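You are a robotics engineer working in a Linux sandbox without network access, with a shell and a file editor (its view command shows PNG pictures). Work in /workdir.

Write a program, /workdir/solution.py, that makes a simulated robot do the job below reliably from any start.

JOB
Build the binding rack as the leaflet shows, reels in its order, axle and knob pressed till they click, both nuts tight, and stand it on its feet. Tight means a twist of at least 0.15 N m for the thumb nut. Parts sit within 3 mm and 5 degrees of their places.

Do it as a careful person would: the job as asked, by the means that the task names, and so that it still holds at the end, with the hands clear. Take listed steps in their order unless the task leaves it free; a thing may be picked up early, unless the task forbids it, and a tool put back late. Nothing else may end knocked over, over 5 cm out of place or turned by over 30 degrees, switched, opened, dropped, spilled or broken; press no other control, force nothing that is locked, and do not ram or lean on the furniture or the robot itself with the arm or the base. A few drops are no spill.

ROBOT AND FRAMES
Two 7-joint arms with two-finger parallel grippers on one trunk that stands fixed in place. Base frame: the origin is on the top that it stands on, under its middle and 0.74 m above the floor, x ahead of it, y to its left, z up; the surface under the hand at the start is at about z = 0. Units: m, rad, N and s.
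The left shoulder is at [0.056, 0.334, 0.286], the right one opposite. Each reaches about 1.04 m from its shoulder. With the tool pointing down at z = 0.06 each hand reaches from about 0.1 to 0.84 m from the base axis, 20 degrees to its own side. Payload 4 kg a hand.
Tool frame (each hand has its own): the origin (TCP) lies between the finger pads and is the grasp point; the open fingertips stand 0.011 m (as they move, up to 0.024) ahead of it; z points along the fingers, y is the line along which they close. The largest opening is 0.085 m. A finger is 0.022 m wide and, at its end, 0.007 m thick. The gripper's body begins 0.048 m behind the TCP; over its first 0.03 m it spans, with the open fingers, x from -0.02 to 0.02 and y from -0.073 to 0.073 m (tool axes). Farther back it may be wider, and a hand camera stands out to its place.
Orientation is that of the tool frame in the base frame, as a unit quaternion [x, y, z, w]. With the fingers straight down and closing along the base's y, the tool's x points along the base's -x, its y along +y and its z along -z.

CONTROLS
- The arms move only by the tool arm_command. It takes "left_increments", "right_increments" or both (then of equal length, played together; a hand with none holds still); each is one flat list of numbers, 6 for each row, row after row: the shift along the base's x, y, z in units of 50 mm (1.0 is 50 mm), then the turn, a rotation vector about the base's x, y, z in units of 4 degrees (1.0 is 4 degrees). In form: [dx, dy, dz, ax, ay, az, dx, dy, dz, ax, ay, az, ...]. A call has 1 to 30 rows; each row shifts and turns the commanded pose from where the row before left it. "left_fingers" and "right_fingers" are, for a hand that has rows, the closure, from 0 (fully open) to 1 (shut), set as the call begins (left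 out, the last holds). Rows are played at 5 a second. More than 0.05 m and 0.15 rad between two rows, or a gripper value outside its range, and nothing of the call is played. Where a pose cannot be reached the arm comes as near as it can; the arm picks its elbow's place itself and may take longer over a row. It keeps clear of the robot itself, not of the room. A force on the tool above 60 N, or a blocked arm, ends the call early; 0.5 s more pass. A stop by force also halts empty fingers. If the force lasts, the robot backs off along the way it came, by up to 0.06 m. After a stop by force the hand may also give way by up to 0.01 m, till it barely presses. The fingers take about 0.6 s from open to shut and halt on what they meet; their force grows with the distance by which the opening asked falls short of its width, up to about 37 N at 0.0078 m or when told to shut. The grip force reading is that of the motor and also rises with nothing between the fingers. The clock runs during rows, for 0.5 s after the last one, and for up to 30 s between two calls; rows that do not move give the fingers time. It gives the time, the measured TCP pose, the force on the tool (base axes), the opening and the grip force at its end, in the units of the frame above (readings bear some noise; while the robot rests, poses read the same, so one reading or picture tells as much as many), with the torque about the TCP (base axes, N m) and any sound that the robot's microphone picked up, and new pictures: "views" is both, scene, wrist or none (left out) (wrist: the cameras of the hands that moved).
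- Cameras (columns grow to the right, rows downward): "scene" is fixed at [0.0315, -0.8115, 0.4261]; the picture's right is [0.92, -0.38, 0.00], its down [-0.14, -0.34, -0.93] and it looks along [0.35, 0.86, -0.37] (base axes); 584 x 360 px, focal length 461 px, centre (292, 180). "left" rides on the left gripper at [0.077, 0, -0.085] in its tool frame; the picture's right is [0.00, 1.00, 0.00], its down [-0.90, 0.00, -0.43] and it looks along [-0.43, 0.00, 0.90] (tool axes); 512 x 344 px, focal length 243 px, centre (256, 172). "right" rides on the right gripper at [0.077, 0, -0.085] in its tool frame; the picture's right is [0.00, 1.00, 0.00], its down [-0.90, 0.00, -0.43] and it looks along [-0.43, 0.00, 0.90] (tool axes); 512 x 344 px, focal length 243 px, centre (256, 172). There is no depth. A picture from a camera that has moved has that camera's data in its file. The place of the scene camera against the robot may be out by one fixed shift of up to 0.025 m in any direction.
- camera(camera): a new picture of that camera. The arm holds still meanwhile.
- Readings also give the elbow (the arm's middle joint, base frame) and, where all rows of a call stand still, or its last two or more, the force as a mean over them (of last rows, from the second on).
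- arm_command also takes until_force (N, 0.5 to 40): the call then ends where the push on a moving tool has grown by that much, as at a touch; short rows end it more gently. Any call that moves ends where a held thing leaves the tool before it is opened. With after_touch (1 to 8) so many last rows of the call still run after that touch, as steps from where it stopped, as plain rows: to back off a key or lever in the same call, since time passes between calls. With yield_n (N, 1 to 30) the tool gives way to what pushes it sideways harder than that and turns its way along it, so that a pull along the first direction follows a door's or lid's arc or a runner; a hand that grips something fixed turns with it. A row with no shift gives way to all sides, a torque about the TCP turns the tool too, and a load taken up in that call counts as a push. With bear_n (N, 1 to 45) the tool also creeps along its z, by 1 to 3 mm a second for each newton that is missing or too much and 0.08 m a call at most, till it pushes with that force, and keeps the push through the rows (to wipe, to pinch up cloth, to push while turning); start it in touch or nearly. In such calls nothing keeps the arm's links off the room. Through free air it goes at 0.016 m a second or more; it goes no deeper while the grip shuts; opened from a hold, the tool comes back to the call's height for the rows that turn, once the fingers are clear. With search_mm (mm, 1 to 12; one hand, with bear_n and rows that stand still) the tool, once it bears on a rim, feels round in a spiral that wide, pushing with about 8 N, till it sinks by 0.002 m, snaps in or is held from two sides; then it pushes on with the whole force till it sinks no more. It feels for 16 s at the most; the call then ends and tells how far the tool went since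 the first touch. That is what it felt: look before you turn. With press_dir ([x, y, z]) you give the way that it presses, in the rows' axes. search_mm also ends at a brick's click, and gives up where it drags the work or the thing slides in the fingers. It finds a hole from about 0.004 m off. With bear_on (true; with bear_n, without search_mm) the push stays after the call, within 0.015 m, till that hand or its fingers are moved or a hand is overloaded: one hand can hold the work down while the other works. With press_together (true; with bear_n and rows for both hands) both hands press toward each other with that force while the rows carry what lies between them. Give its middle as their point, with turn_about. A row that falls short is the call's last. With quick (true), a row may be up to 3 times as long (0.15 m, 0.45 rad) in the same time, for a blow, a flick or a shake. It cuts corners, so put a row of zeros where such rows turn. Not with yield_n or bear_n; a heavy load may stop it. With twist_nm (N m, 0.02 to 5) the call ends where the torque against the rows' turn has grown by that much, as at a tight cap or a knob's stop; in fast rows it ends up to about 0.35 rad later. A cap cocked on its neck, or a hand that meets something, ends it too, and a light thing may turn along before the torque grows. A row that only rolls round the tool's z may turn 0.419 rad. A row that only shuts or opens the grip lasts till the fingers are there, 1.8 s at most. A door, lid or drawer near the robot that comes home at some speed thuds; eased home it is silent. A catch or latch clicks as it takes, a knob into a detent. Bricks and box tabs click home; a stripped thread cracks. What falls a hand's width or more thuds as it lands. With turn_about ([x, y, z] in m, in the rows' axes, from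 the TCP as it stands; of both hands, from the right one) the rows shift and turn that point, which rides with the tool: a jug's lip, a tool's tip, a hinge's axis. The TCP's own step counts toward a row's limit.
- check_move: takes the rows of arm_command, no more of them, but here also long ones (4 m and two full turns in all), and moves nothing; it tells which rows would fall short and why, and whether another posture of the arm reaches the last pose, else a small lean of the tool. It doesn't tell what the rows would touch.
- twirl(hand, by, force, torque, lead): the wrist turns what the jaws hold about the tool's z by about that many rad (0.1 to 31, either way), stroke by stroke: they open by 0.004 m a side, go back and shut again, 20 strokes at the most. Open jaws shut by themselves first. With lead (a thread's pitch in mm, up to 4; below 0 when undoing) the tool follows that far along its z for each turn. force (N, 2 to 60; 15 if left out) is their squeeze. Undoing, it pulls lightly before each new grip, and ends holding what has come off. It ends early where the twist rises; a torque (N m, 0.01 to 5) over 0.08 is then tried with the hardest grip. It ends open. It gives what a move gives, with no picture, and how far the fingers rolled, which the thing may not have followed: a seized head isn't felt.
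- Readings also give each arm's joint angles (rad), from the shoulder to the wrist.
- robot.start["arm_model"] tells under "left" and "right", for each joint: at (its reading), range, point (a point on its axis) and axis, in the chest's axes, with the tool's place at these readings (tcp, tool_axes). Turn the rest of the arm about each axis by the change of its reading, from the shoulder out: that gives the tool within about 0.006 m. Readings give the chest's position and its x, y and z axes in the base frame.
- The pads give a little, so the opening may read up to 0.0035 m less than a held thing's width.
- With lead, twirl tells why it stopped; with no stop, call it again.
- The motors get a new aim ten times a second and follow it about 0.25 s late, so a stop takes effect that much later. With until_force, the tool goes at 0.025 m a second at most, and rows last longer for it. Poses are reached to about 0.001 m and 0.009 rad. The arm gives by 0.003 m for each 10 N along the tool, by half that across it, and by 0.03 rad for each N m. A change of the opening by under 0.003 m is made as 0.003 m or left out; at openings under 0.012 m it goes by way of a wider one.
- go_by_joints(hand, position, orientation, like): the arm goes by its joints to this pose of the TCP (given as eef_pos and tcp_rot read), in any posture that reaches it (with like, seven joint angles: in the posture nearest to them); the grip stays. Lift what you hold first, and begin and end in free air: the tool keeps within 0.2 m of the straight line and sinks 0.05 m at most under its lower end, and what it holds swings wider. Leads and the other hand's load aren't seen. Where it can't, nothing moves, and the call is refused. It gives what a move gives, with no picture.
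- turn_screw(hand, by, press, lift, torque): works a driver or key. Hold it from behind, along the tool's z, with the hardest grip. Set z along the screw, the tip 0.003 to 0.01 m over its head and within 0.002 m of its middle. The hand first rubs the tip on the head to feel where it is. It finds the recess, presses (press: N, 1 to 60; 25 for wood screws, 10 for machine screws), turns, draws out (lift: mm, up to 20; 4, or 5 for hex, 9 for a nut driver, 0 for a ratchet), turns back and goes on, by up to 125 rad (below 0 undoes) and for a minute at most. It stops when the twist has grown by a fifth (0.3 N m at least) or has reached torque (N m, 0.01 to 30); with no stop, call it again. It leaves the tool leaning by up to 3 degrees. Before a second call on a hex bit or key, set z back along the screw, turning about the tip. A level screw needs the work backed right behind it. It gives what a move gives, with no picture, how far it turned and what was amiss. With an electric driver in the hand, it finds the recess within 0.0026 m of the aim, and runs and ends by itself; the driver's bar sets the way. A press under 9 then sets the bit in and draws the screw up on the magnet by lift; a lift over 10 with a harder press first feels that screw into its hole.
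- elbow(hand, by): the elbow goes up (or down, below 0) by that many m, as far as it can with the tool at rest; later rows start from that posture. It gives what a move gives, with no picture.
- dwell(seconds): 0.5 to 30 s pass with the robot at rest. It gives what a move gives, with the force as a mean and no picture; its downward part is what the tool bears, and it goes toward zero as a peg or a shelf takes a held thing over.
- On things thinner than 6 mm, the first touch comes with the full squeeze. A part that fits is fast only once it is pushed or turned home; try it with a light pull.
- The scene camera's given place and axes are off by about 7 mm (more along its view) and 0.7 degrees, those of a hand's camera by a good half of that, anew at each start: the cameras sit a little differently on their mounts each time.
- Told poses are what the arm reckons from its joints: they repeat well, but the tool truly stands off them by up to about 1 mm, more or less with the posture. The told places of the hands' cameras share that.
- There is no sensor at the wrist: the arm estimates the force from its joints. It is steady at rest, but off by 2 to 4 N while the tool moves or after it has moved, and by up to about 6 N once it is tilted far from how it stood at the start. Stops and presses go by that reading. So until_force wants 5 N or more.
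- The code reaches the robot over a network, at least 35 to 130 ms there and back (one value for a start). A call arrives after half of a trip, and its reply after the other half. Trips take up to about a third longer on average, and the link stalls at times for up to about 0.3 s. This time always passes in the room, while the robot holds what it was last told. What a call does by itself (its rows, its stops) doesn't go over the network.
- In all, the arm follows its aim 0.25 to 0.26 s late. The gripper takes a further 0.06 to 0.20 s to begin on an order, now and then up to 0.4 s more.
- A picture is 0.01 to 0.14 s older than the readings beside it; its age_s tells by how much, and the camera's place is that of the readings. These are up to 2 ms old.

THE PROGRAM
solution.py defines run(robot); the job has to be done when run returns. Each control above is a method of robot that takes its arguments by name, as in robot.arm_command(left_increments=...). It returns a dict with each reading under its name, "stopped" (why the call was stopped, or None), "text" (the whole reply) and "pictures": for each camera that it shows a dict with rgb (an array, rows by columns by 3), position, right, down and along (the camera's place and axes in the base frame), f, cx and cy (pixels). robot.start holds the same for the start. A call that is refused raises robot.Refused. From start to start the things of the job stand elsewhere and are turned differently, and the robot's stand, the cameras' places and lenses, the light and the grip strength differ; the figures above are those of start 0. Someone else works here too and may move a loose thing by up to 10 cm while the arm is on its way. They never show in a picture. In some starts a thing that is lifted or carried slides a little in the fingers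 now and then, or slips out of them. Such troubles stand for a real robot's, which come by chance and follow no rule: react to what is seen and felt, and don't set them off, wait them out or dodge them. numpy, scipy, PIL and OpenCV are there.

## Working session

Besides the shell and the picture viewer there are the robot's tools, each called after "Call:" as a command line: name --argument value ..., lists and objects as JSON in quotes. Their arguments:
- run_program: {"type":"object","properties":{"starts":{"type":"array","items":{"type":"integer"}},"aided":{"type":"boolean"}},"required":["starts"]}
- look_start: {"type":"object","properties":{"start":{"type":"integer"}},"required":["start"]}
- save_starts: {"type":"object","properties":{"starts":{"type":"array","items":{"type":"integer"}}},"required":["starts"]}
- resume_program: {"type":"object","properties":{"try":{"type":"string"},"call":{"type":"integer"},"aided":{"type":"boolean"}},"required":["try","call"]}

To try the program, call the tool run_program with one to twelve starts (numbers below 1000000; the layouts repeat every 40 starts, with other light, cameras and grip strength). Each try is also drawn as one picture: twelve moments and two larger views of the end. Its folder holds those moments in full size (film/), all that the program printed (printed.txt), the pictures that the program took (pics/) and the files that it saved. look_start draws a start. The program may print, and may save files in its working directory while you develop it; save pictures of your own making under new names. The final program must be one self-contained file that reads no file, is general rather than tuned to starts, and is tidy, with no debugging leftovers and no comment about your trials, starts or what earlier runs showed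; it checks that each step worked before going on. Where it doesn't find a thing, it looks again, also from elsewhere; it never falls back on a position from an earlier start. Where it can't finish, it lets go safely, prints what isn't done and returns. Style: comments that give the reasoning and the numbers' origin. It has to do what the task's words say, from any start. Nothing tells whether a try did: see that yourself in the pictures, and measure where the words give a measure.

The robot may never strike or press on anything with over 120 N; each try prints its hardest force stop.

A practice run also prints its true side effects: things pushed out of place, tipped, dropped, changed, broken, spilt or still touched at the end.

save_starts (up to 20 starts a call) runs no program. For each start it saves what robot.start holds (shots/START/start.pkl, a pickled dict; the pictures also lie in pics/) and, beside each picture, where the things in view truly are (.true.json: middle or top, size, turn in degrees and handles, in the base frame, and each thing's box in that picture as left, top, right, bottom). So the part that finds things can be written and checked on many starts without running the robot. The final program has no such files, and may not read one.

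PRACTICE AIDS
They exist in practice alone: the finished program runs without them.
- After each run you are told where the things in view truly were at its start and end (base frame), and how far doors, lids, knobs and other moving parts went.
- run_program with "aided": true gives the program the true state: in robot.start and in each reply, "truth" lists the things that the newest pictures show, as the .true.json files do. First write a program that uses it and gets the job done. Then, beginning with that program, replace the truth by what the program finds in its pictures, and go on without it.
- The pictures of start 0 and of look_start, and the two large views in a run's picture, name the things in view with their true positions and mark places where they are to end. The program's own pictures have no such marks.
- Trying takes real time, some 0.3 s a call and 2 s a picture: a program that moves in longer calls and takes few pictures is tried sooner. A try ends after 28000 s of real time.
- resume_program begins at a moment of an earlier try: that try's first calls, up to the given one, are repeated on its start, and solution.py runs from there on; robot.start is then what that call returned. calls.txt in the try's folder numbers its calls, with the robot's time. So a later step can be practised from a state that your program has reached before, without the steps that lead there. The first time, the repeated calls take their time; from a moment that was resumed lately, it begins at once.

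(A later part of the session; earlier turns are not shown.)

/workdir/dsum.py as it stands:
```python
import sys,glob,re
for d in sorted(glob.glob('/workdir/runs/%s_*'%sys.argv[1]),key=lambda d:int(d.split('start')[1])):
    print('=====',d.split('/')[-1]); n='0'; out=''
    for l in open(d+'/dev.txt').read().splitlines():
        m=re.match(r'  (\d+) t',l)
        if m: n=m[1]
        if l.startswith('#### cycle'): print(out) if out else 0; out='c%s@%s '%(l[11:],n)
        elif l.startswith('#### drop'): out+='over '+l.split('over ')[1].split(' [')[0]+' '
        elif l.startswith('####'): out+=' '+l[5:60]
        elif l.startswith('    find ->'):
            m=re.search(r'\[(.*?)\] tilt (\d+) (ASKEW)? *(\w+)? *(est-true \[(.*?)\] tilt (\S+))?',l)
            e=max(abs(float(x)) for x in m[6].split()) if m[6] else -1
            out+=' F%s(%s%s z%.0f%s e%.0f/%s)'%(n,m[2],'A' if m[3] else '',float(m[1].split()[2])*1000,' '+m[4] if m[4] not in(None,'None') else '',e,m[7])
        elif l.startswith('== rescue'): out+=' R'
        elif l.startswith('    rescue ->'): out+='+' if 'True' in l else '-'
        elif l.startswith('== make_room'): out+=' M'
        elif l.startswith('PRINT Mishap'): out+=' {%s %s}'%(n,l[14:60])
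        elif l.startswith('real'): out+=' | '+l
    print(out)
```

Call:
run_program --starts '[41,42,46,48,50,51,53,54,57,58,61,65]' --aided true

```text
start 41: the program ran to its end; ended at 501 s after 306 calls; force stops 0; side effects: none; picture: runs/030_start41/film.png
truly, at the start (base frame, m): rack frame middle [0.339, 0.13, 0.107], turned -173.0 degrees; spacer ring middle [-0.019, -0.086, 0.005], turned -150.0 degrees; binding reel middle [0.269, -0.019, 0.015], turned 72.0 degrees; spacer ring middle [0.183, 0.129, 0.005], turned -135.0 degrees; binding reel middle [0.29, -0.21, 0.015], turned -77.0 degrees; spacer ring middle [0.077, 0.03, 0.005], turned -149.0 degrees; binding reel middle [0.041, -0.227, 0.015], turned -158.0 degrees; spacer ring middle [0.07, -0.156, 0.005], turned -63.0 degrees; binding reel middle [0.155, -0.185, 0.015], turned 110.0 degrees; spacer ring middle [0.366, -0.025, 0.005], turned -150.0 degrees; rail sleeve middle [0.349, 0.42, 0.06], turned -107.0 degrees; rail sleeve middle [0.334, 0.372, 0.06], turned -107.0 degrees; rail sleeve middle [0.319, 0.324, 0.06], turned -107.0 degrees; rail sleeve middle [0.304, 0.276, 0.06], turned -107.0 degrees; end cheek middle [0.173, 0.616, 0.007], turned 167.0 degrees; reel axle middle [0.365, 0.47, 0.11], turned -107.0 degrees
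truly, at the end (base frame, m): rack frame middle [0.337, 0.13, 0.107], turned -174.0 degrees; spacer ring middle [-0.019, -0.086, 0.005], turned -150.0 degrees; binding reel middle [0.269, -0.019, 0.015], turned 72.0 degrees; spacer ring middle [0.183, 0.129, 0.005], turned -135.0 degrees; binding reel middle [0.29, -0.21, 0.015], turned -77.0 degrees; spacer ring middle [0.077, 0.03, 0.005], turned -149.0 degrees; binding reel middle [0.041, -0.227, 0.015], turned -158.0 degrees; spacer ring middle [0.07, -0.156, 0.005], turned -63.0 degrees; binding reel middle [0.155, -0.185, 0.015], turned 110.0 degrees; spacer ring middle [0.366, -0.025, 0.005], turned -150.0 degrees; rail sleeve middle [0.385, 0.177, 0.058], turned -94.0 degrees; rail sleeve middle [0.282, 0.166, 0.058], turned -114.0 degrees; rail sleeve middle [0.385, 0.177, 0.145], turned -113.0 degrees; rail sleeve middle [0.282, 0.166, 0.145], turned -90.0 degrees; end cheek middle [0.337, 0.13, 0.192], turned -174.0 degrees; reel axle middle [0.341, 0.097, 0.108], turned -177.0 degrees
Mishap: the axle slipped out of the left hand
Mishap: the knob slipped out of the left hand
The rack is built and stands on its feet.

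start 42: the program ran to its end; ended at 1085 s after 567 calls; force stops 0; side effects: none; picture: runs/030_start42/film.png
truly, at the start (base frame, m): rack frame middle [0.39, 0.083, 0.107], turned -87.0 degrees; spacer ring middle [0.471, -0.274, 0.005], turned 38.0 degrees; binding reel middle [0.22, -0.153, 0.015], turned 91.0 degrees; spacer ring middle [0.345, -0.116, 0.005], turned 119.0 degrees; binding reel middle [0.214, -0.072, 0.015], turned -110.0 degrees; spacer ring middle [0.484, 0.149, 0.005], turned 7.0 degrees; binding reel middle [0.306, -0.248, 0.015], turned -67.0 degrees; spacer ring middle [0.127, -0.198, 0.005], turned -21.0 degrees; binding reel middle [0.388, -0.256, 0.015], turned 0.0 degrees; spacer ring middle [0.447, -0.174, 0.005], turned 167.0 degrees; rail sleeve middle [0.419, 0.429, 0.06], turned -100.0 degrees; rail sleeve middle [0.41, 0.379, 0.06], turned -100.0 degrees; rail sleeve middle [0.401, 0.33, 0.06], turned -100.0 degrees; rail sleeve middle [0.392, 0.281, 0.06], turned -100.0 degrees; end cheek middle [0.181, 0.111, 0.007], turned -86.0 degrees; reel axle middle [0.429, 0.481, 0.11], turned -100.0 degrees
truly, at the end (base frame, m): rack frame middle [0.391, 0.082, 0.107], turned -88.0 degrees; spacer ring middle [0.471, -0.274, 0.005], turned 38.0 degrees; binding reel middle [0.22, -0.153, 0.015], turned 91.0 degrees; spacer ring middle [0.345, -0.116, 0.005], turned 119.0 degrees; binding reel middle [0.214, -0.072, 0.015], turned -110.0 degrees; spacer ring middle [0.484, 0.149, 0.005], turned 7.0 degrees; binding reel middle [0.306, -0.248, 0.015], turned -67.0 degrees; spacer ring middle [0.127, -0.198, 0.005], turned -21.0 degrees; binding reel middle [0.388, -0.256, 0.015], turned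 0.0 degrees; spacer ring middle [0.447, -0.174, 0.005], turned 167.0 degrees; rail sleeve middle [0.351, 0.028, 0.145], turned -171.0 degrees; rail sleeve middle [0.347, 0.132, 0.145], turned -141.0 degrees; rail sleeve middle [0.351, 0.028, 0.058], turned 163.0 degrees; rail sleeve middle [0.348, 0.131, 0.058], turned -21.0 degrees; end cheek middle [0.39, 0.083, 0.192], turned -88.0 degrees; reel axle middle [0.423, 0.083, 0.108], turned -162.0 degrees
Mishap: the axle slipped out of the left hand
Mishap: the axle is no longer where it was
Mishap: the axle is no longer where it was
Mishap: the axle is no longer where it was
Mishap: the axle is no longer where it was
Mishap: the knob slipped out of the left hand
The rack is built and stands on its feet.

start 46: the program ran to its end; ended at 1980 s after 928 calls; force stops 0; side effects: none; picture: runs/030_start46/film.png
truly, at the start (base frame, m): rack frame middle [0.196, 0.331, 0.107], turned 3.0 degrees; spacer ring middle [0.221, -0.211, 0.005], turned -129.0 degrees; binding reel middle [0.078, -0.2, 0.015], turned 10.0 degrees; spacer ring middle [0.386, 0.172, 0.005], turned -102.0 degrees; binding reel middle [0.393, -0.18, 0.015], turned 154.0 degrees; spacer ring middle [0.287, 0.078, 0.005], turned -64.0 degrees; binding reel middle [0.233, -0.124, 0.015], turned -48.0 degrees; spacer ring middle [0.403, -0.343, 0.005], turned -131.0 degrees; binding reel middle [0.395, 0.019, 0.015], turned 11.0 degrees; spacer ring middle [0.202, 0.018, 0.005], turned 125.0 degrees; rail sleeve middle [0.415, 0.455, 0.06], turned -89.0 degrees; rail sleeve middle [0.416, 0.405, 0.06], turned -89.0 degrees; rail sleeve middle [0.417, 0.355, 0.06], turned -89.0 degrees; rail sleeve middle [0.418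, 0.305, 0.06], turned -89.0 degrees; end cheek middle [0.194, 0.14, 0.007], turned -90.0 degrees; reel axle middle [0.413, 0.508, 0.11], turned -89.0 degrees
truly, at the end (base frame, m): rack frame middle [0.282, 0.302, 0.107], turned 0.0 degrees; spacer ring middle [0.221, -0.211, 0.005], turned -129.0 degrees; binding reel middle [0.078, -0.2, 0.015], turned 10.0 degrees; spacer ring middle [0.386, 0.172, 0.005], turned -102.0 degrees; binding reel middle [0.393, -0.18, 0.015], turned 154.0 degrees; spacer ring middle [0.287, 0.078, 0.005], turned -64.0 degrees; binding reel middle [0.233, -0.124, 0.015], turned -48.0 degrees; spacer ring middle [0.403, -0.343, 0.005], turned -131.0 degrees; binding reel middle [0.395, 0.019, 0.015], turned 11.0 degrees; spacer ring middle [0.202, 0.018, 0.005], turned 125.0 degrees; rail sleeve middle [0.415, 0.454, 0.06], turned -89.0 degrees; rail sleeve middle [0.416, 0.405, 0.06], turned -89.0 degrees; rail sleeve middle [0.417, 0.355, 0.06], turned -89.0 degrees; rail sleeve middle [0.418, 0.305, 0.06], turned -89.0 degrees; end cheek middle [0.194, 0.14, 0.007], turned -90.0 degrees; reel axle middle [0.282, 0.335, 0.108], turned -120.0 degrees
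Mishap: the axle did not click
Mishap: the axle did not click
Mishap: the axle did not click
Mishap: the axle did not click
Mishap: the axle did not click
Mishap: the axle did not click
Mishap: the axle did not click
Mishap: the axle is nowhere to be seen
Mishap: the axle did not click
Mishap: the axle did not click
Stopped: that did not get better with more tries. Not done: axle, sleeve, sleeve, sleeve, sleeve, cheek, knob, standing the rack up

start 48: the program ran to its end; ended at 435 s after 262 calls; force stops 0; side effects: none; picture: runs/030_start48/film.png
truly, at the start (base frame, m): rack frame middle [0.266, 0.158, 0.107], turned 26.0 degrees; spacer ring middle [0.403, 0.218, 0.005], turned 127.0 degrees; binding reel middle [0.374, -0.188, 0.015], turned 164.0 degrees; spacer ring middle [0.283, 0.007, 0.005], turned -178.0 degrees; binding reel middle [0.333, -0.318, 0.015], turned -140.0 degrees; spacer ring middle [0.223, 0.041, 0.005], turned 94.0 degrees; binding reel middle [0.09, -0.217, 0.015], turned 108.0 degrees; spacer ring middle [0.227, -0.01, 0.005], turned 66.0 degrees; binding reel middle [0.43, -0.281, 0.015], turned -37.0 degrees; spacer ring middle [0.283, -0.096, 0.005], turned -142.0 degrees; rail sleeve middle [0.426, 0.468, 0.06], turned -109.0 degrees; rail sleeve middle [0.41, 0.42, 0.06], turned -109.0 degrees; rail sleeve middle [0.394, 0.373, 0.06], turned -109.0 degrees; rail sleeve middle [0.378, 0.326, 0.06], turned -109.0 degrees; end cheek middle [0.218, 0.501, 0.007], turned -62.0 degrees; reel axle middle [0.443, 0.518, 0.11], turned -109.0 degrees
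truly, at the end (base frame, m): rack frame middle [0.266, 0.158, 0.107], turned 26.0 degrees; spacer ring middle [0.403, 0.218, 0.005], turned 127.0 degrees; binding reel middle [0.374, -0.188, 0.015], turned 164.0 degrees; spacer ring middle [0.283, 0.007, 0.005], turned -178.0 degrees; binding reel middle [0.333, -0.318, 0.015], turned -140.0 degrees; spacer ring middle [0.223, 0.041, 0.005], turned 94.0 degrees; binding reel middle [0.09, -0.217, 0.015], turned 108.0 degrees; spacer ring middle [0.227, -0.01, 0.005], turned 66.0 degrees; binding reel middle [0.43, -0.281, 0.015], turned -37.0 degrees; spacer ring middle [0.283, -0.096, 0.005], turned -142.0 degrees; rail sleeve middle [0.237, 0.098, 0.145], turned -178.0 degrees; rail sleeve middle [0.331, 0.143, 0.145], turned -161.0 degrees; rail sleeve middle [0.331, 0.144, 0.058], turned 21.0 degrees; rail sleeve middle [0.237, 0.099, 0.058], turned -162.0 degrees; end cheek middle [0.266, 0.158, 0.192], turned 26.0 degrees; reel axle middle [0.252, 0.188, 0.108], turned -169.0 degrees
Mishap: the knob slipped out of the left hand
The rack is built and stands on its feet.

start 50: the program ran to its end; ended at 727 s after 396 calls; force stops 0; side effects: none; picture: runs/030_start50/film.png
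truly, at the start (base frame, m): rack frame middle [0.196, -0.11, 0.107], turned 123.0 degrees; spacer ring middle [0.244, -0.238, 0.005], turned -74.0 degrees; binding reel middle [0.219, -0.415, 0.015], turned 129.0 degrees; spacer ring middle [0.319, -0.134, 0.005], turned 122.0 degrees; binding reel middle [0.466, -0.562, 0.015], turned -142.0 degrees; spacer ring middle [0.317, -0.294, 0.005], turned 143.0 degrees; binding reel middle [0.336, -0.502, 0.015], turned -161.0 degrees; spacer ring middle [0.345, -0.186, 0.005], turned -134.0 degrees; binding reel middle [0.214, -0.526, 0.015], turned -170.0 degrees; spacer ring middle [0.398, -0.264, 0.005], turned 29.0 degrees; rail sleeve middle [0.427, 0.21, 0.06], turned -110.0 degrees; rail sleeve middle [0.411, 0.163, 0.06], turned -110.0 degrees; rail sleeve middle [0.394, 0.116, 0.06], turned -110.0 degrees; rail sleeve middle [0.377, 0.069, 0.06], turned -110.0 degrees; end cheek middle [0.084, 0.174, 0.007], turned -74.0 degrees; reel axle middle [0.445, 0.26, 0.11], turned -110.0 degrees
truly, at the end (base frame, m): rack frame middle [0.194, -0.109, 0.107], turned 122.0 degrees; spacer ring middle [0.244, -0.238, 0.005], turned -74.0 degrees; binding reel middle [0.219, -0.415, 0.015], turned 129.0 degrees; spacer ring middle [0.319, -0.134, 0.005], turned 122.0 degrees; binding reel middle [0.466, -0.562, 0.015], turned -142.0 degrees; spacer ring middle [0.317, -0.294, 0.005], turned 143.0 degrees; binding reel middle [0.336, -0.502, 0.015], turned -161.0 degrees; spacer ring middle [0.345, -0.186, 0.005], turned -134.0 degrees; binding reel middle [0.214, -0.526, 0.015], turned -170.0 degrees; spacer ring middle [0.398, -0.264, 0.005], turned 29.0 degrees; rail sleeve middle [0.201, -0.044, 0.145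], turned -156.0 degrees; rail sleeve middle [0.257, -0.131, 0.145], turned -156.0 degrees; rail sleeve middle [0.2, -0.043, 0.058], turned -4.0 degrees; rail sleeve middle [0.256, -0.131, 0.058], turned -110.0 degrees; end cheek middle [0.194, -0.11, 0.192], turned 122.0 degrees; reel axle middle [0.166, -0.127, 0.108], turned -178.0 degrees
Mishap: the axle slipped out of the left hand
Mishap: the knob slipped out of the right hand
The rack is built and stands on its feet.

start 51: the program ran to its end; ended at 705 s after 422 calls; force stops 1, the hardest at 67 N; side effects: none; picture: runs/030_start51/film.png
truly, at the start (base frame, m): rack frame middle [0.331, -0.036, 0.107], turned -64.0 degrees; spacer ring middle [0.209, 0.122, 0.005], turned 157.0 degrees; binding reel middle [0.165, -0.1, 0.015], turned -77.0 degrees; spacer ring middle [0.459, -0.026, 0.005], turned -63.0 degrees; binding reel middle [0.318, -0.365, 0.015], turned 114.0 degrees; spacer ring middle [0.32, -0.202, 0.005], turned 121.0 degrees; binding reel middle [0.245, -0.226, 0.015], turned 123.0 degrees; spacer ring middle [0.479, -0.298, 0.005], turned -170.0 degrees; binding reel middle [0.402, -0.224, 0.015], turned -9.0 degrees; spacer ring middle [0.176, -0.345, 0.005], turned 175.0 degrees; rail sleeve middle [0.538, 0.262, 0.06], turned -111.0 degrees; rail sleeve middle [0.52, 0.215, 0.06], turned -111.0 degrees; rail sleeve middle [0.501, 0.169, 0.06], turned -111.0 degrees; rail sleeve middle [0.483, 0.122, 0.06], turned -111.0 degrees; end cheek middle [0.329, 0.176, 0.007], turned -76.0 degrees; reel axle middle [0.557, 0.311, 0.11], turned -111.0 degrees
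truly, at the end (base frame, m): rack frame middle [0.349, -0.023, 0.107], turned -85.0 degrees; spacer ring middle [0.209, 0.122, 0.005], turned 157.0 degrees; binding reel middle [0.165, -0.1, 0.015], turned -77.0 degrees; spacer ring middle [0.459, -0.026, 0.005], turned -63.0 degrees; binding reel middle [0.318, -0.365, 0.015], turned 114.0 degrees; spacer ring middle [0.32, -0.202, 0.005], turned 121.0 degrees; binding reel middle [0.245, -0.226, 0.015], turned 123.0 degrees; spacer ring middle [0.479, -0.298, 0.005], turned -170.0 degrees; binding reel middle [0.402, -0.224, 0.015], turned -9.0 degrees; spacer ring middle [0.176, -0.345, 0.005], turned 175.0 degrees; rail sleeve middle [0.313, -0.078, 0.145], turned 151.0 degrees; rail sleeve middle [0.304, 0.025, 0.145], turned -173.0 degrees; rail sleeve middle [0.312, -0.078, 0.058], turned 167.0 degrees; rail sleeve middle [0.304, 0.025, 0.058], turned 165.0 degrees; end cheek middle [0.349, -0.024, 0.192], turned -85.0 degrees; reel axle middle [0.382, -0.02, 0.108], turned 170.0 degrees
Mishap: the axle does not come to rest in its place
Mishap: the knob slipped out of the right hand
Mishap: the left arm was stopped (left hand): the force on the tool passed its limit at 67 N (the readings are from after the stop); the commanded pose is now the measured one
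The rack is built and stands on its feet.

start 53: the program ran to its end; ended at 1037 s after 569 calls; force stops 0; side effects: none; picture: runs/030_start53/film.png
truly, at the start (base frame, m): rack frame middle [0.346, -0.121, 0.107], turned -103.0 degrees; spacer ring middle [0.354, -0.249, 0.005], turned -49.0 degrees; binding reel middle [0.301, -0.416, 0.015], turned 139.0 degrees; spacer ring middle [0.135, -0.242, 0.005], turned 175.0 degrees; binding reel middle [0.218, -0.561, 0.015], turned 101.0 degrees; binding reel middle [0.019, -0.433, 0.015], turned -56.0 degrees; spacer ring middle [0.191, -0.136, 0.005], turned -174.0 degrees; spacer ring middle [0.399, -0.506, 0.005], turned 33.0 degrees; rail sleeve middle [0.422, 0.2, 0.06], turned -95.0 degrees; rail sleeve middle [0.418, 0.15, 0.06], turned -95.0 degrees; rail sleeve middle [0.414, 0.1, 0.06], turned -95.0 degrees; rail sleeve middle [0.41, 0.05, 0.06], turned -95.0 degrees; end cheek middle [0.215, 0.131, 0.007], turned 28.0 degrees; reel axle middle [0.426, 0.252, 0.11], turned -95.0 degrees; thumb nut middle [0.489, 0.145, 0.007], turned -91.0 degrees; axle knob middle [0.467, -0.457, 0.01], turned 177.0 degrees
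truly, at the end (base frame, m): rack frame middle [0.346, -0.12, 0.107], turned -104.0 degrees; spacer ring middle [0.354, -0.249, 0.005], turned -49.0 degrees; binding reel middle [0.301, -0.416, 0.015], turned 139.0 degrees; spacer ring middle [0.135, -0.242, 0.005], turned 175.0 degrees; binding reel middle [0.218, -0.561, 0.015], turned 101.0 degrees; binding reel middle [0.019, -0.433, 0.015], turned -56.0 degrees; spacer ring middle [0.191, -0.136, 0.005], turned -174.0 degrees; binding reel middle [0.135, -0.058, 0.015], turned 117.0 degrees; spacer ring middle [0.399, -0.506, 0.005], turned 33.0 degrees; rail sleeve middle [0.293, -0.161, 0.145], turned -164.0 degrees; rail sleeve middle [0.318, -0.06, 0.145], turned -148.0 degrees; rail sleeve middle [0.294, -0.162, 0.058], turned -125.0 degrees; rail sleeve middle [0.318, -0.06, 0.058], turned -111.0 degrees; end cheek middle [0.346, -0.121, 0.192], turned -104.0 degrees; reel axle middle [0.378, -0.128, 0.108], turned -149.0 degrees; thumb nut middle [0.051, 0.193, 0.007], turned -84.0 degrees
Mishap: the axle slipped out of the left hand
Mishap: the knob slipped out of the right hand
Mishap: the knob is no longer where it was
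Mishap: the knob does not come to rest in its place
Mishap: the knob does not come to rest in its place
The rack is built and stands on its feet.

start 54: the program ran to its end; ended at 936 s after 487 calls; force stops 0; side effects: none; picture: runs/030_start54/film.png
truly, at the start (base frame, m): rack frame middle [0.375, 0.231, 0.107], turned -5.0 degrees; spacer ring middle [0.341, -0.018, 0.005], turned 26.0 degrees; binding reel middle [0.324, -0.141, 0.015], turned -53.0 degrees; spacer ring middle [0.541, -0.241, 0.005], turned -53.0 degrees; binding reel middle [0.426, -0.291, 0.015], turned -92.0 degrees; spacer ring middle [0.231, 0.177, 0.005], turned 19.0 degrees; binding reel middle [0.348, 0.057, 0.015], turned -107.0 degrees; spacer ring middle [0.351, 0.133, 0.005], turned -75.0 degrees; binding reel middle [0.267, -0.305, 0.015], turned 63.0 degrees; spacer ring middle [0.475, -0.005, 0.005], turned 77.0 degrees; rail sleeve middle [0.393, 0.499, 0.06], turned -86.0 degrees; rail sleeve middle [0.396, 0.449, 0.06], turned -86.0 degrees; rail sleeve middle [0.4, 0.399, 0.06], turned -86.0 degrees; rail sleeve middle [0.403, 0.349, 0.06], turned -86.0 degrees; reel axle middle [0.389, 0.552, 0.11], turned -86.0 degrees; thumb nut middle [0.544, 0.437, 0.007], turned -37.0 degrees
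truly, at the end (base frame, m): rack frame middle [0.373, 0.224, 0.107], turned -8.0 degrees; spacer ring middle [0.341, -0.018, 0.005], turned 26.0 degrees; binding reel middle [0.324, -0.141, 0.015], turned -53.0 degrees; spacer ring middle [0.541, -0.241, 0.005], turned -53.0 degrees; binding reel middle [0.426, -0.291, 0.015], turned -92.0 degrees; spacer ring middle [0.231, 0.177, 0.005], turned 19.0 degrees; binding reel middle [0.348, 0.057, 0.015], turned -107.0 degrees; spacer ring middle [0.351, 0.133, 0.005], turned -75.0 degrees; binding reel middle [0.267, -0.305, 0.015], turned 63.0 degrees; spacer ring middle [0.475, -0.005, 0.005], turned 77.0 degrees; rail sleeve middle [0.418, 0.177, 0.145], turned -135.0 degrees; rail sleeve middle [0.316, 0.19, 0.145], turned -135.0 degrees; rail sleeve middle [0.419, 0.177, 0.058], turned -135.0 degrees; rail sleeve middle [0.316, 0.19, 0.058], turned 176.0 degrees; end cheek middle [0.372, 0.225, 0.192], turned -8.0 degrees; reel axle middle [0.377, 0.257, 0.108], turned 111.0 degrees
Mishap: the axle slipped out of the left hand
Mishap: the knob slipped out of the left hand
The rack is built and stands on its feet.

start 57: the program ran to its end; ended at 1001 s after 510 calls; force stops 0; side effects: none; picture: runs/030_start57/film.png
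truly, at the start (base frame, m): rack frame middle [0.376, -0.141, 0.107], turned -22.0 degrees; spacer ring middle [0.415, -0.28, 0.005], turned 93.0 degrees; binding reel middle [0.209, -0.377, 0.015], turned 108.0 degrees; spacer ring middle [0.295, -0.558, 0.005], turned -96.0 degrees; binding reel middle [0.301, -0.282, 0.015], turned 116.0 degrees; spacer ring middle [0.191, -0.283, 0.005], turned 170.0 degrees; binding reel middle [0.382, -0.5, 0.015], turned 50.0 degrees; spacer ring middle [0.295, -0.36, 0.005], turned -173.0 degrees; binding reel middle [0.153, -0.205, 0.015], turned -169.0 degrees; spacer ring middle [0.427, -0.402, 0.005], turned 122.0 degrees; rail sleeve middle [0.463, 0.162, 0.06], turned -78.0 degrees; rail sleeve middle [0.474, 0.113, 0.06], turned -78.0 degrees; rail sleeve middle [0.484, 0.064, 0.06], turned -78.0 degrees; rail sleeve middle [0.495, 0.015, 0.06], turned -78.0 degrees; end cheek middle [0.066, 0.183, 0.007], turned 107.0 degrees; reel axle middle [0.452, 0.214, 0.11], turned -78.0 degrees
truly, at the end (base frame, m): rack frame middle [0.375, -0.141, 0.107], turned -23.0 degrees; spacer ring middle [0.415, -0.28, 0.005], turned 93.0 degrees; binding reel middle [0.209, -0.377, 0.015], turned 108.0 degrees; spacer ring middle [0.295, -0.558, 0.005], turned -96.0 degrees; binding reel middle [0.302, -0.284, 0.015], turned 116.0 degrees; spacer ring middle [0.191, -0.283, 0.005], turned 170.0 degrees; binding reel middle [0.382, -0.5, 0.015], turned 50.0 degrees; spacer ring middle [0.295, -0.36, 0.005], turned -173.0 degrees; binding reel middle [0.153, -0.205, 0.015], turned -169.0 degrees; spacer ring middle [0.427, -0.402, 0.005], turned 122.0 degrees; rail sleeve middle [0.407, -0.2, 0.145], turned -89.0 degrees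; rail sleeve middle [0.312, -0.158, 0.145], turned -75.0 degrees; rail sleeve middle [0.406, -0.199, 0.058], turned -1.0 degrees; rail sleeve middle [0.311, -0.158, 0.058], turned -143.0 degrees; end cheek middle [0.375, -0.141, 0.192], turned -23.0 degrees; reel axle middle [0.388, -0.111, 0.108], turned 48.0 degrees
Mishap: the axle slipped out of the left hand
Mishap: the axle is no longer where it was
Mishap: the knob slipped out of the right hand
The rack is built and stands on its feet.

start 58: the program ran to its end; ended at 460 s after 189 calls; force stops 0; side effects: br axle is still touched; picture: runs/030_start58/film.png
truly, at the start (base frame, m): rack frame middle [0.221, 0.046, 0.107], turned 8.0 degrees; spacer ring middle [0.226, 0.157, 0.005], turned -60.0 degrees; binding reel middle [0.296, -0.267, 0.015], turned 162.0 degrees; spacer ring middle [0.368, 0.052, 0.005], turned -2.0 degrees; binding reel middle [0.149, -0.209, 0.015], turned -58.0 degrees; spacer ring middle [0.407, -0.267, 0.005], turned -136.0 degrees; binding reel middle [0.369, -0.088, 0.015], turned 76.0 degrees; spacer ring middle [0.224, -0.059, 0.005], turned 87.0 degrees; binding reel middle [0.488, -0.34, 0.015], turned 63.0 degrees; spacer ring middle [0.233, -0.166, 0.005], turned 99.0 degrees; rail sleeve middle [0.46, 0.42, 0.06], turned -103.0 degrees; rail sleeve middle [0.449, 0.372, 0.06], turned -103.0 degrees; rail sleeve middle [0.438, 0.323, 0.06], turned -103.0 degrees; rail sleeve middle [0.426, 0.274, 0.06], turned -103.0 degrees; end cheek middle [0.244, 0.299, 0.007], turned -171.0 degrees; reel axle middle [0.472, 0.472, 0.11], turned -103.0 degrees
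truly, at the end (base frame, m): rack frame middle [0.221, 0.046, 0.107], turned 8.0 degrees; spacer ring middle [0.226, 0.157, 0.005], turned -60.0 degrees; binding reel middle [0.296, -0.267, 0.015], turned 162.0 degrees; spacer ring middle [0.368, 0.052, 0.005], turned -2.0 degrees; binding reel middle [0.149, -0.209, 0.015], turned -58.0 degrees; spacer ring middle [0.407, -0.267, 0.005], turned -136.0 degrees; binding reel middle [0.369, -0.088, 0.015], turned 76.0 degrees; spacer ring middle [0.224, -0.059, 0.005], turned 87.0 degrees; binding reel middle [0.488, -0.34, 0.015], turned 63.0 degrees; spacer ring middle [0.233, -0.166, 0.005], turned 99.0 degrees; rail sleeve middle [0.46, 0.42, 0.06], turned -106.0 degrees; rail sleeve middle [0.448, 0.371, 0.06], turned -103.0 degrees; rail sleeve middle [0.437, 0.323, 0.06], turned -103.0 degrees; rail sleeve middle [0.426, 0.274, 0.06], turned -103.0 degrees; end cheek middle [0.244, 0.299, 0.007], turned -171.0 degrees; reel axle middle [0.692, 0.337, 0.138], turned -30.0 degrees
Mishap: the axle slipped out of the left hand
Mishap: the axle slipped out of the left hand
Mishap: there is no place to put the axle down
Mishap: no free way leads to the place for the axle
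Mishap: there is no place to put the axle down
Mishap: there is no place to put the axle down
Mishap: there is no place to put the axle down
Mishap: there is no place to put the axle down
Mishap: there is no place to put the axle down
Mishap: there is no place to put the axle down
Stopped: that did not get better with more tries. Not done: axle, sleeve, sleeve, sleeve, sleeve, cheek, knob, standing the rack up

start 61: the program ran to its end; ended at 539 s after 320 calls; force stops 0; side effects: none; picture: runs/030_start61/film.png
truly, at the start (base frame, m): rack frame middle [0.341, 0.157, 0.107], turned -139.0 degrees; spacer ring middle [0.462, -0.23, 0.005], turned -171.0 degrees; binding reel middle [0.313, -0.034, 0.015], turned -93.0 degrees; spacer ring middle [0.187, -0.161, 0.005], turned -37.0 degrees; binding reel middle [0.124, 0.067, 0.015], turned 175.0 degrees; spacer ring middle [0.454, -0.099, 0.005], turned -52.0 degrees; binding reel middle [0.382, -0.13, 0.015], turned -76.0 degrees; spacer ring middle [0.467, 0.219, 0.005], turned -7.0 degrees; binding reel middle [0.336, -0.281, 0.015], turned 88.0 degrees; spacer ring middle [0.482, -0.162, 0.005], turned 148.0 degrees; rail sleeve middle [0.436, 0.448, 0.06], turned -85.0 degrees; rail sleeve middle [0.44, 0.398, 0.06], turned -85.0 degrees; rail sleeve middle [0.444, 0.348, 0.06], turned -85.0 degrees; rail sleeve middle [0.448, 0.298, 0.06], turned -85.0 degrees; end cheek middle [0.181, 0.478, 0.007], turned 179.0 degrees; reel axle middle [0.431, 0.5, 0.11], turned -85.0 degrees
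truly, at the end (base frame, m): rack frame middle [0.343, 0.159, 0.107], turned -139.0 degrees; spacer ring middle [0.462, -0.23, 0.005], turned -171.0 degrees; binding reel middle [0.313, -0.034, 0.015], turned -93.0 degrees; spacer ring middle [0.187, -0.161, 0.005], turned -37.0 degrees; binding reel middle [0.124, 0.067, 0.015], turned 175.0 degrees; spacer ring middle [0.454, -0.099, 0.005], turned -52.0 degrees; binding reel middle [0.382, -0.13, 0.015], turned -76.0 degrees; spacer ring middle [0.467, 0.219, 0.005], turned -7.0 degrees; binding reel middle [0.336, -0.281, 0.015], turned 88.0 degrees; spacer ring middle [0.482, -0.162, 0.005], turned 148.0 degrees; rail sleeve middle [0.278, 0.154, 0.058], turned 32.0 degrees; rail sleeve middle [0.277, 0.155, 0.145], turned -109.0 degrees; rail sleeve middle [0.355, 0.224, 0.145], turned -108.0 degrees; rail sleeve middle [0.355, 0.224, 0.058], turned 72.0 degrees; end cheek middle [0.343, 0.158, 0.192], turned -139.0 degrees; reel axle middle [0.365, 0.134, 0.108], turned -130.0 degrees
Mishap: the axle does not come to rest in its place
Mishap: the knob slipped out of the left hand
The rack is built and stands on its feet.

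start 65: the program ran to its end; ended at 1250 s after 700 calls; force stops 0; side effects: none; picture: runs/030_start65/film.png
truly, at the start (base frame, m): rack frame middle [0.356, -0.011, 0.107], turned -89.0 degrees; spacer ring middle [0.405, -0.357, 0.005], turned 111.0 degrees; binding reel middle [0.242, -0.026, 0.015], turned -178.0 degrees; spacer ring middle [0.581, 0.169, 0.005], turned -172.0 degrees; binding reel middle [0.321, -0.221, 0.015], turned -142.0 degrees; spacer ring middle [0.376, -0.129, 0.005], turned -71.0 degrees; binding reel middle [0.117, -0.08, 0.015], turned -155.0 degrees; spacer ring middle [0.207, -0.27, 0.005], turned -140.0 degrees; binding reel middle [0.319, -0.36, 0.015], turned 144.0 degrees; spacer ring middle [0.201, -0.429, 0.005], turned 136.0 degrees; rail sleeve middle [0.462, 0.264, 0.06], turned -92.0 degrees; rail sleeve middle [0.46, 0.214, 0.06], turned -92.0 degrees; rail sleeve middle [0.458, 0.164, 0.06], turned -92.0 degrees; rail sleeve middle [0.457, 0.114, 0.06], turned -92.0 degrees; end cheek middle [0.311, 0.179, 0.007], turned 68.0 degrees; reel axle middle [0.463, 0.317, 0.11], turned -92.0 degrees
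truly, at the end (base frame, m): rack frame middle [0.356, -0.013, 0.107], turned -89.0 degrees; spacer ring middle [0.405, -0.357, 0.005], turned 111.0 degrees; binding reel middle [0.242, -0.026, 0.015], turned -178.0 degrees; spacer ring middle [0.606, 0.186, 0.005], turned -171.0 degrees; binding reel middle [0.321, -0.221, 0.015], turned -142.0 degrees; spacer ring middle [0.376, -0.129, 0.005], turned -71.0 degrees; binding reel middle [0.117, -0.08, 0.015], turned -155.0 degrees; spacer ring middle [0.207, -0.27, 0.005], turned -140.0 degrees; binding reel middle [0.319, -0.36, 0.015], turned 144.0 degrees; spacer ring middle [0.201, -0.429, 0.005], turned 136.0 degrees; rail sleeve middle [0.315, 0.038, 0.058], turned -89.0 degrees; rail sleeve middle [0.315, -0.066, 0.058], turned 38.0 degrees; rail sleeve middle [0.316, -0.066, 0.145], turned -134.0 degrees; rail sleeve middle [0.314, 0.038, 0.145], turned -120.0 degrees; end cheek middle [0.356, -0.014, 0.192], turned -89.0 degrees; reel axle middle [0.389, -0.013, 0.108], turned -45.0 degrees
Mishap: the axle slipped out of the left hand
Mishap: the knob slipped out of the right hand
The rack is built and stands on its feet.
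```

```bash
cd /workdir && python dsum.py 030 | grep -v "^c[1-5] .* OK$" | cut -c1-600; echo; sed -n '/#### drop axle/,$p' runs/030_start46/dev.txt | cut -c1-170 | head -34
```

```text
===== 030_start41
 mode C
c0 axle@22 over j  {42 the axle slipped out of the left hand} F60(0 z106 e0/0) OK
c6 knob@233 over m1  {249 the knob slipped out of the left hand} F261(0 z10 e-1/None) OK | real 661 s, cpu 33 s
===== 030_start42
 mode C
c0 axle@22 over m1  {45 the axle slipped out of the left hand} F65(96A z19 e3/96) R {69 the axle is no longer where it was} F151(96A z18 e3/96) R {155 the axle is no longer where it was} F177(96A z18 e3/96) R F241(91 z7 e2/91)+ {248 the axle is no longer where it was} F269(91 z7 e2/91) {278 the axle is no longer where it was} F301(91 z7 e2/91) OK
c6 knob@490 over m1  {507 the knob slipped out of the left hand} F520(0 z10 e-1/None) OK | real 1202 s, cpu 147 s
===== 030_start46
 mode C M
c0 axle@41 over m2  still held {106 the axle did not click} F174(0 z108 frame e1/0) {198 the axle did not click} F254(0 z108 frame e1/0) {276 the axle did not click} F359(0 z108 frame e0/0) {381 the axle did not click} F464(0 z108 frame e0/0) {486 the axle did not click} F542(0 z108 frame e1/0) {562 the axle did not click} F645(0 z108 frame e1/0) {667 the axle did not click} {737 the axle is nowhere to be seen} F821(0 z108 frame e1/0) {843 the axle did not click} F899(0 z108 frame e1/0) {924 the axle did not click} | real 1855 s, cpu 353 s
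===== 030_start48
 mode C
c0 axle@22  OK
c6 knob@201 over m1  {218 the knob slipped out of the left hand} F228(0 z10 e-1/None) OK | real 521 s, cpu 21 s
===== 030_start50
 mode C
c0 axle@47 over m1  {66 the axle slipped out of the left hand} F121(0 z110 holder e1/0) OK
c6 knob@331 over m0  {349 the knob slipped out of the right hand} F360(0 z10 e-1/None) OK | real 904 s, cpu 68 s
===== 030_start51
 mode C
c0 axle@22 over m5  still held {84 the axle does not come to rest in its place} OK
c6 knob@275 over m2  {296 the knob slipped out of the right hand} F315(17A z221 e-1/None) R F354(0 z10 e-1/None)+ {358 the left arm was stopped (left hand): the forc} F379(0 z7 e1/0) OK | real 873 s, cpu 47 s
===== 030_start53
 mode C
c0 axle@23 over m1  {44 the axle slipped out of the left hand} F99(0 z110 holder e1/0) OK
c6 knob@284 over j  {301 the knob slipped out of the right hand} F309(180 z10 e-1/None) M R F348(90 z13 e-1/None)+ {355 the knob is no longer where it was} F366(90 z13 e-1/None) {422 the knob does not come to rest in its place} {458 the knob does not come to rest in its place} F486(180 z10 e-1/None) M R F527(90 z13 e-1/None)+ OK | real 1372 s, cpu 143 s
===== 030_start54
 mode C
c0 axle@22 over j  {42 the axle slipped out of the left hand} F104(91 z7 e2/91) M R F160(91 z7 e2/91)+ OK
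c6 knob@371 over j  {393 the knob slipped out of the left hand} F401(180 z10 e-1/None) M R F450(90 z13 e-1/None)+ OK | real 1116 s, cpu 140 s
===== 030_start57
 mode C
c0 axle@24 over m0  {42 the axle slipped out of the left hand} F62(96A z18 e2/96) R {69 the axle is no longer where it was} F90(96A z18 e2/96) R F195(91 z7 e1/91)+ OK
c6 knob@384 over m1  {404 the knob slipped out of the right hand} F414(180 z10 e-1/None) M R F460(90 z13 e-1/None)+ OK | real 1159 s, cpu 158 s
===== 030_start58
 mode C
c0 axle@22 over m1  {41 the axle slipped out of the left hand} F96(8A z114 e2/8) R {111 the axle slipped out of the left hand} F173(91 z7 e1/91) M R {189 there is no place to put the axle down} {189 no free way leads to the place for the axle} {189 there is no place to put the axle down} {189 there is no place to put the axle down} {189 there is no place to put the axle down} {189 there is no place to put the axle down} {189 there is no place to put the axle down} {189 there is no place to put the axle down} | real 846 s, cpu 360 s
===== 030_start61
 mode C
c0 axle@22 over m0  still held {60 the axle does not come to rest in its place} OK
c6 knob@247 over m1  {269 the knob slipped out of the left hand} F280(90 z13 e-1/None) OK | real 703 s, cpu 25 s
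===== 030_start65
 mode C
c0 axle@23 over j  {45 the axle slipped out of the left hand} F63(90A z11 e3/90) F84(0 z5 e1/0) F104(90A z11 e3/90) R F168(91 z7 e3/91)+ M R F223(91 z7 e4/91)+ M R F282(91 z7 e3/91)+ M R F333(91 z7 e3/91)+ M R F385(91 z7 e4/91)+ OK
c6 knob@574 over m0  {591 the knob slipped out of the right hand} F603(180 z10 e-1/None) M R F648(0 z10 e-1/None)+ OK | real 1402 s, cpu 186 s

#### drop axle over m2 [0.2805 0.3327 0.1524]
  62 t126 r132 arm_c l 4 {'left_fingers': 0.79} [0.2808 0.3326 0.2139] F [-0.3 -1.3  0.7] w 0.0184  
  63 t126 r133 arm_c l 1 {'left_fingers': 1.0} [0.2808 0.3326 0.2139] F [-0.4 -1.3  0.6] w 0.01  
#### still held
  64 t128 r135 arm_c l 3  [0.2825 0.3328 0.2101] F [-4.2 -1.8 28.3] w 0.01  ['heard: snap']
  65 t129 r137 arm_c l 5 {'until_force': 7.0} [0.282  0.3332 0.2011] F [-1.  -2.8 28.7] w 0.01  
  66 t131 r140 arm_c l 5 {'until_force': 7.0} [0.2814 0.3336 0.1869] F [ 1.5 -2.6 29.3] w 0.01  
  67 t132 r141 arm_c l 3  [0.2814 0.3336 0.1869] F [ 1.3 -2.6 29.1] w 0.01  
  69 t134 r143 arm_c l 2  [0.2808 0.3339 0.1871] F [ 5.1 -1.6 27.2] w 0.01  
  71 t135 r146 arm_c l 2  [0.2802 0.3344 0.187 ] F [ 5.2 -2.  27.6] w 0.01  
  73 t137 r148 arm_c l 2  [0.2787 0.3338 0.1869] F [ 6.   1.  26.8] w 0.01  
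  74 t139 r151 arm_c l 8 {'until_force': 7.0} [0.2782 0.3341 0.1664] F [-0.8  0.5  1. ] w 0.01  ["stopped in row 7 (left hand): the force on the tool changed by as much a
    lower -> axle off seat [-2.5  1.2 -3.6] cpu 0
  75 t140 r152 arm_c l 2  [0.2783 0.3341 0.1664] F [-1.7  0.5  7. ] w 0.01  
  76 t141 r153 arm_c l 2  [0.2784 0.3341 0.1664] F [-3.   0.7 12.5] w 0.01  
  77 t142 r155 arm_c l 2  [0.2784 0.3341 0.1664] F [-4.2  0.8 18.3] w 0.01  
  78 t143 r156 arm_c l 2  [0.2784 0.3341 0.1664] F [-5.7  0.8 24.2] w 0.01  
  79 t144 r158 arm_c l 2  [0.2785 0.3341 0.1664] F [-6.6  0.8 29.6] w 0.01  
  80 t145 r159 arm_c l 2  [0.2785 0.3341 0.1664] F [-7.9  1.  35.1] w 0.01  
  81 t146 r160 arm_c l 2  [0.2785 0.3341 0.1664] F [-9.2  1.  40.7] w 0.01  
  82 t146 r162 arm_c l 2  [0.2786 0.3341 0.1663] F [-10.2   1.1  46.1] w 0.01  
  83 t148 r163 arm_c l 2  [0.2786 0.3341 0.1662] F [-11.    1.2  51.2] w 0.01  
  84 t149 r166 arm_c l 5  [0.2784 0.334  0.1662] F [-0.7  0.6  1.3] w 0.01  
  85 t150 r168 arm_c l 1 {'left_fingers': 0.72} [0.2785 0.334  0.1666] F [-0.9  1.   1.1] w 0.0235  
  86 t152 r169 arm_c l 5  [0.2779 0.3343 0.1994] F [-0.4 -0.9 -1.1] w 0.0235  
  87 t153 r170 arm_c l 4  [0.2818 0.3322 0.2199] F [-1.1  0.4 -0.5] w 0.0235  
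## ckpt 87 press_home 0
  88 t155 r171 go_by l   [0.2808 0.3337 0.2952] F [ 0.6 -0.8 -1.3] w 0.0235 dq 0.02 
    measure v90 frame True 142/0.92 142/0.92 142/0.92 moved [-1.3  0.1  0. ] turn [-0.  0. -0.] est-true [ 0.2 -0.4  0.5] tilt 0 dyaw 0.2
  91 t157 r173 arm_c l 1 {'left_fingers': 1.0} [0.2807 0.3336 0.2947] F [ 0.6 -0.8 -1.4] w 0.0  
  92 t158 r174 arm_c l 4  [0.2788 0.3336 0.2642] F [0.  0.2 2. ] w 0.0  
  94 t161 r178 arm_c l 11 {'until_force': 7.0} [0.279  0.3334 0.2388] F [-0.6  0.7  1.5] w 0.0  ["stopped in row 10 (left hand): the force on the tool changed by as much 
  95 t162 r180 arm_c l 2  [0.2791 0.3334 0.2387] F [-1.4  0.3  5.4] w 0.0  
  96 t163 r181 arm_c l 2  [0.2792 0.3335 0.2387] F [-2.7  0.4 10.7] w 0.0  
```

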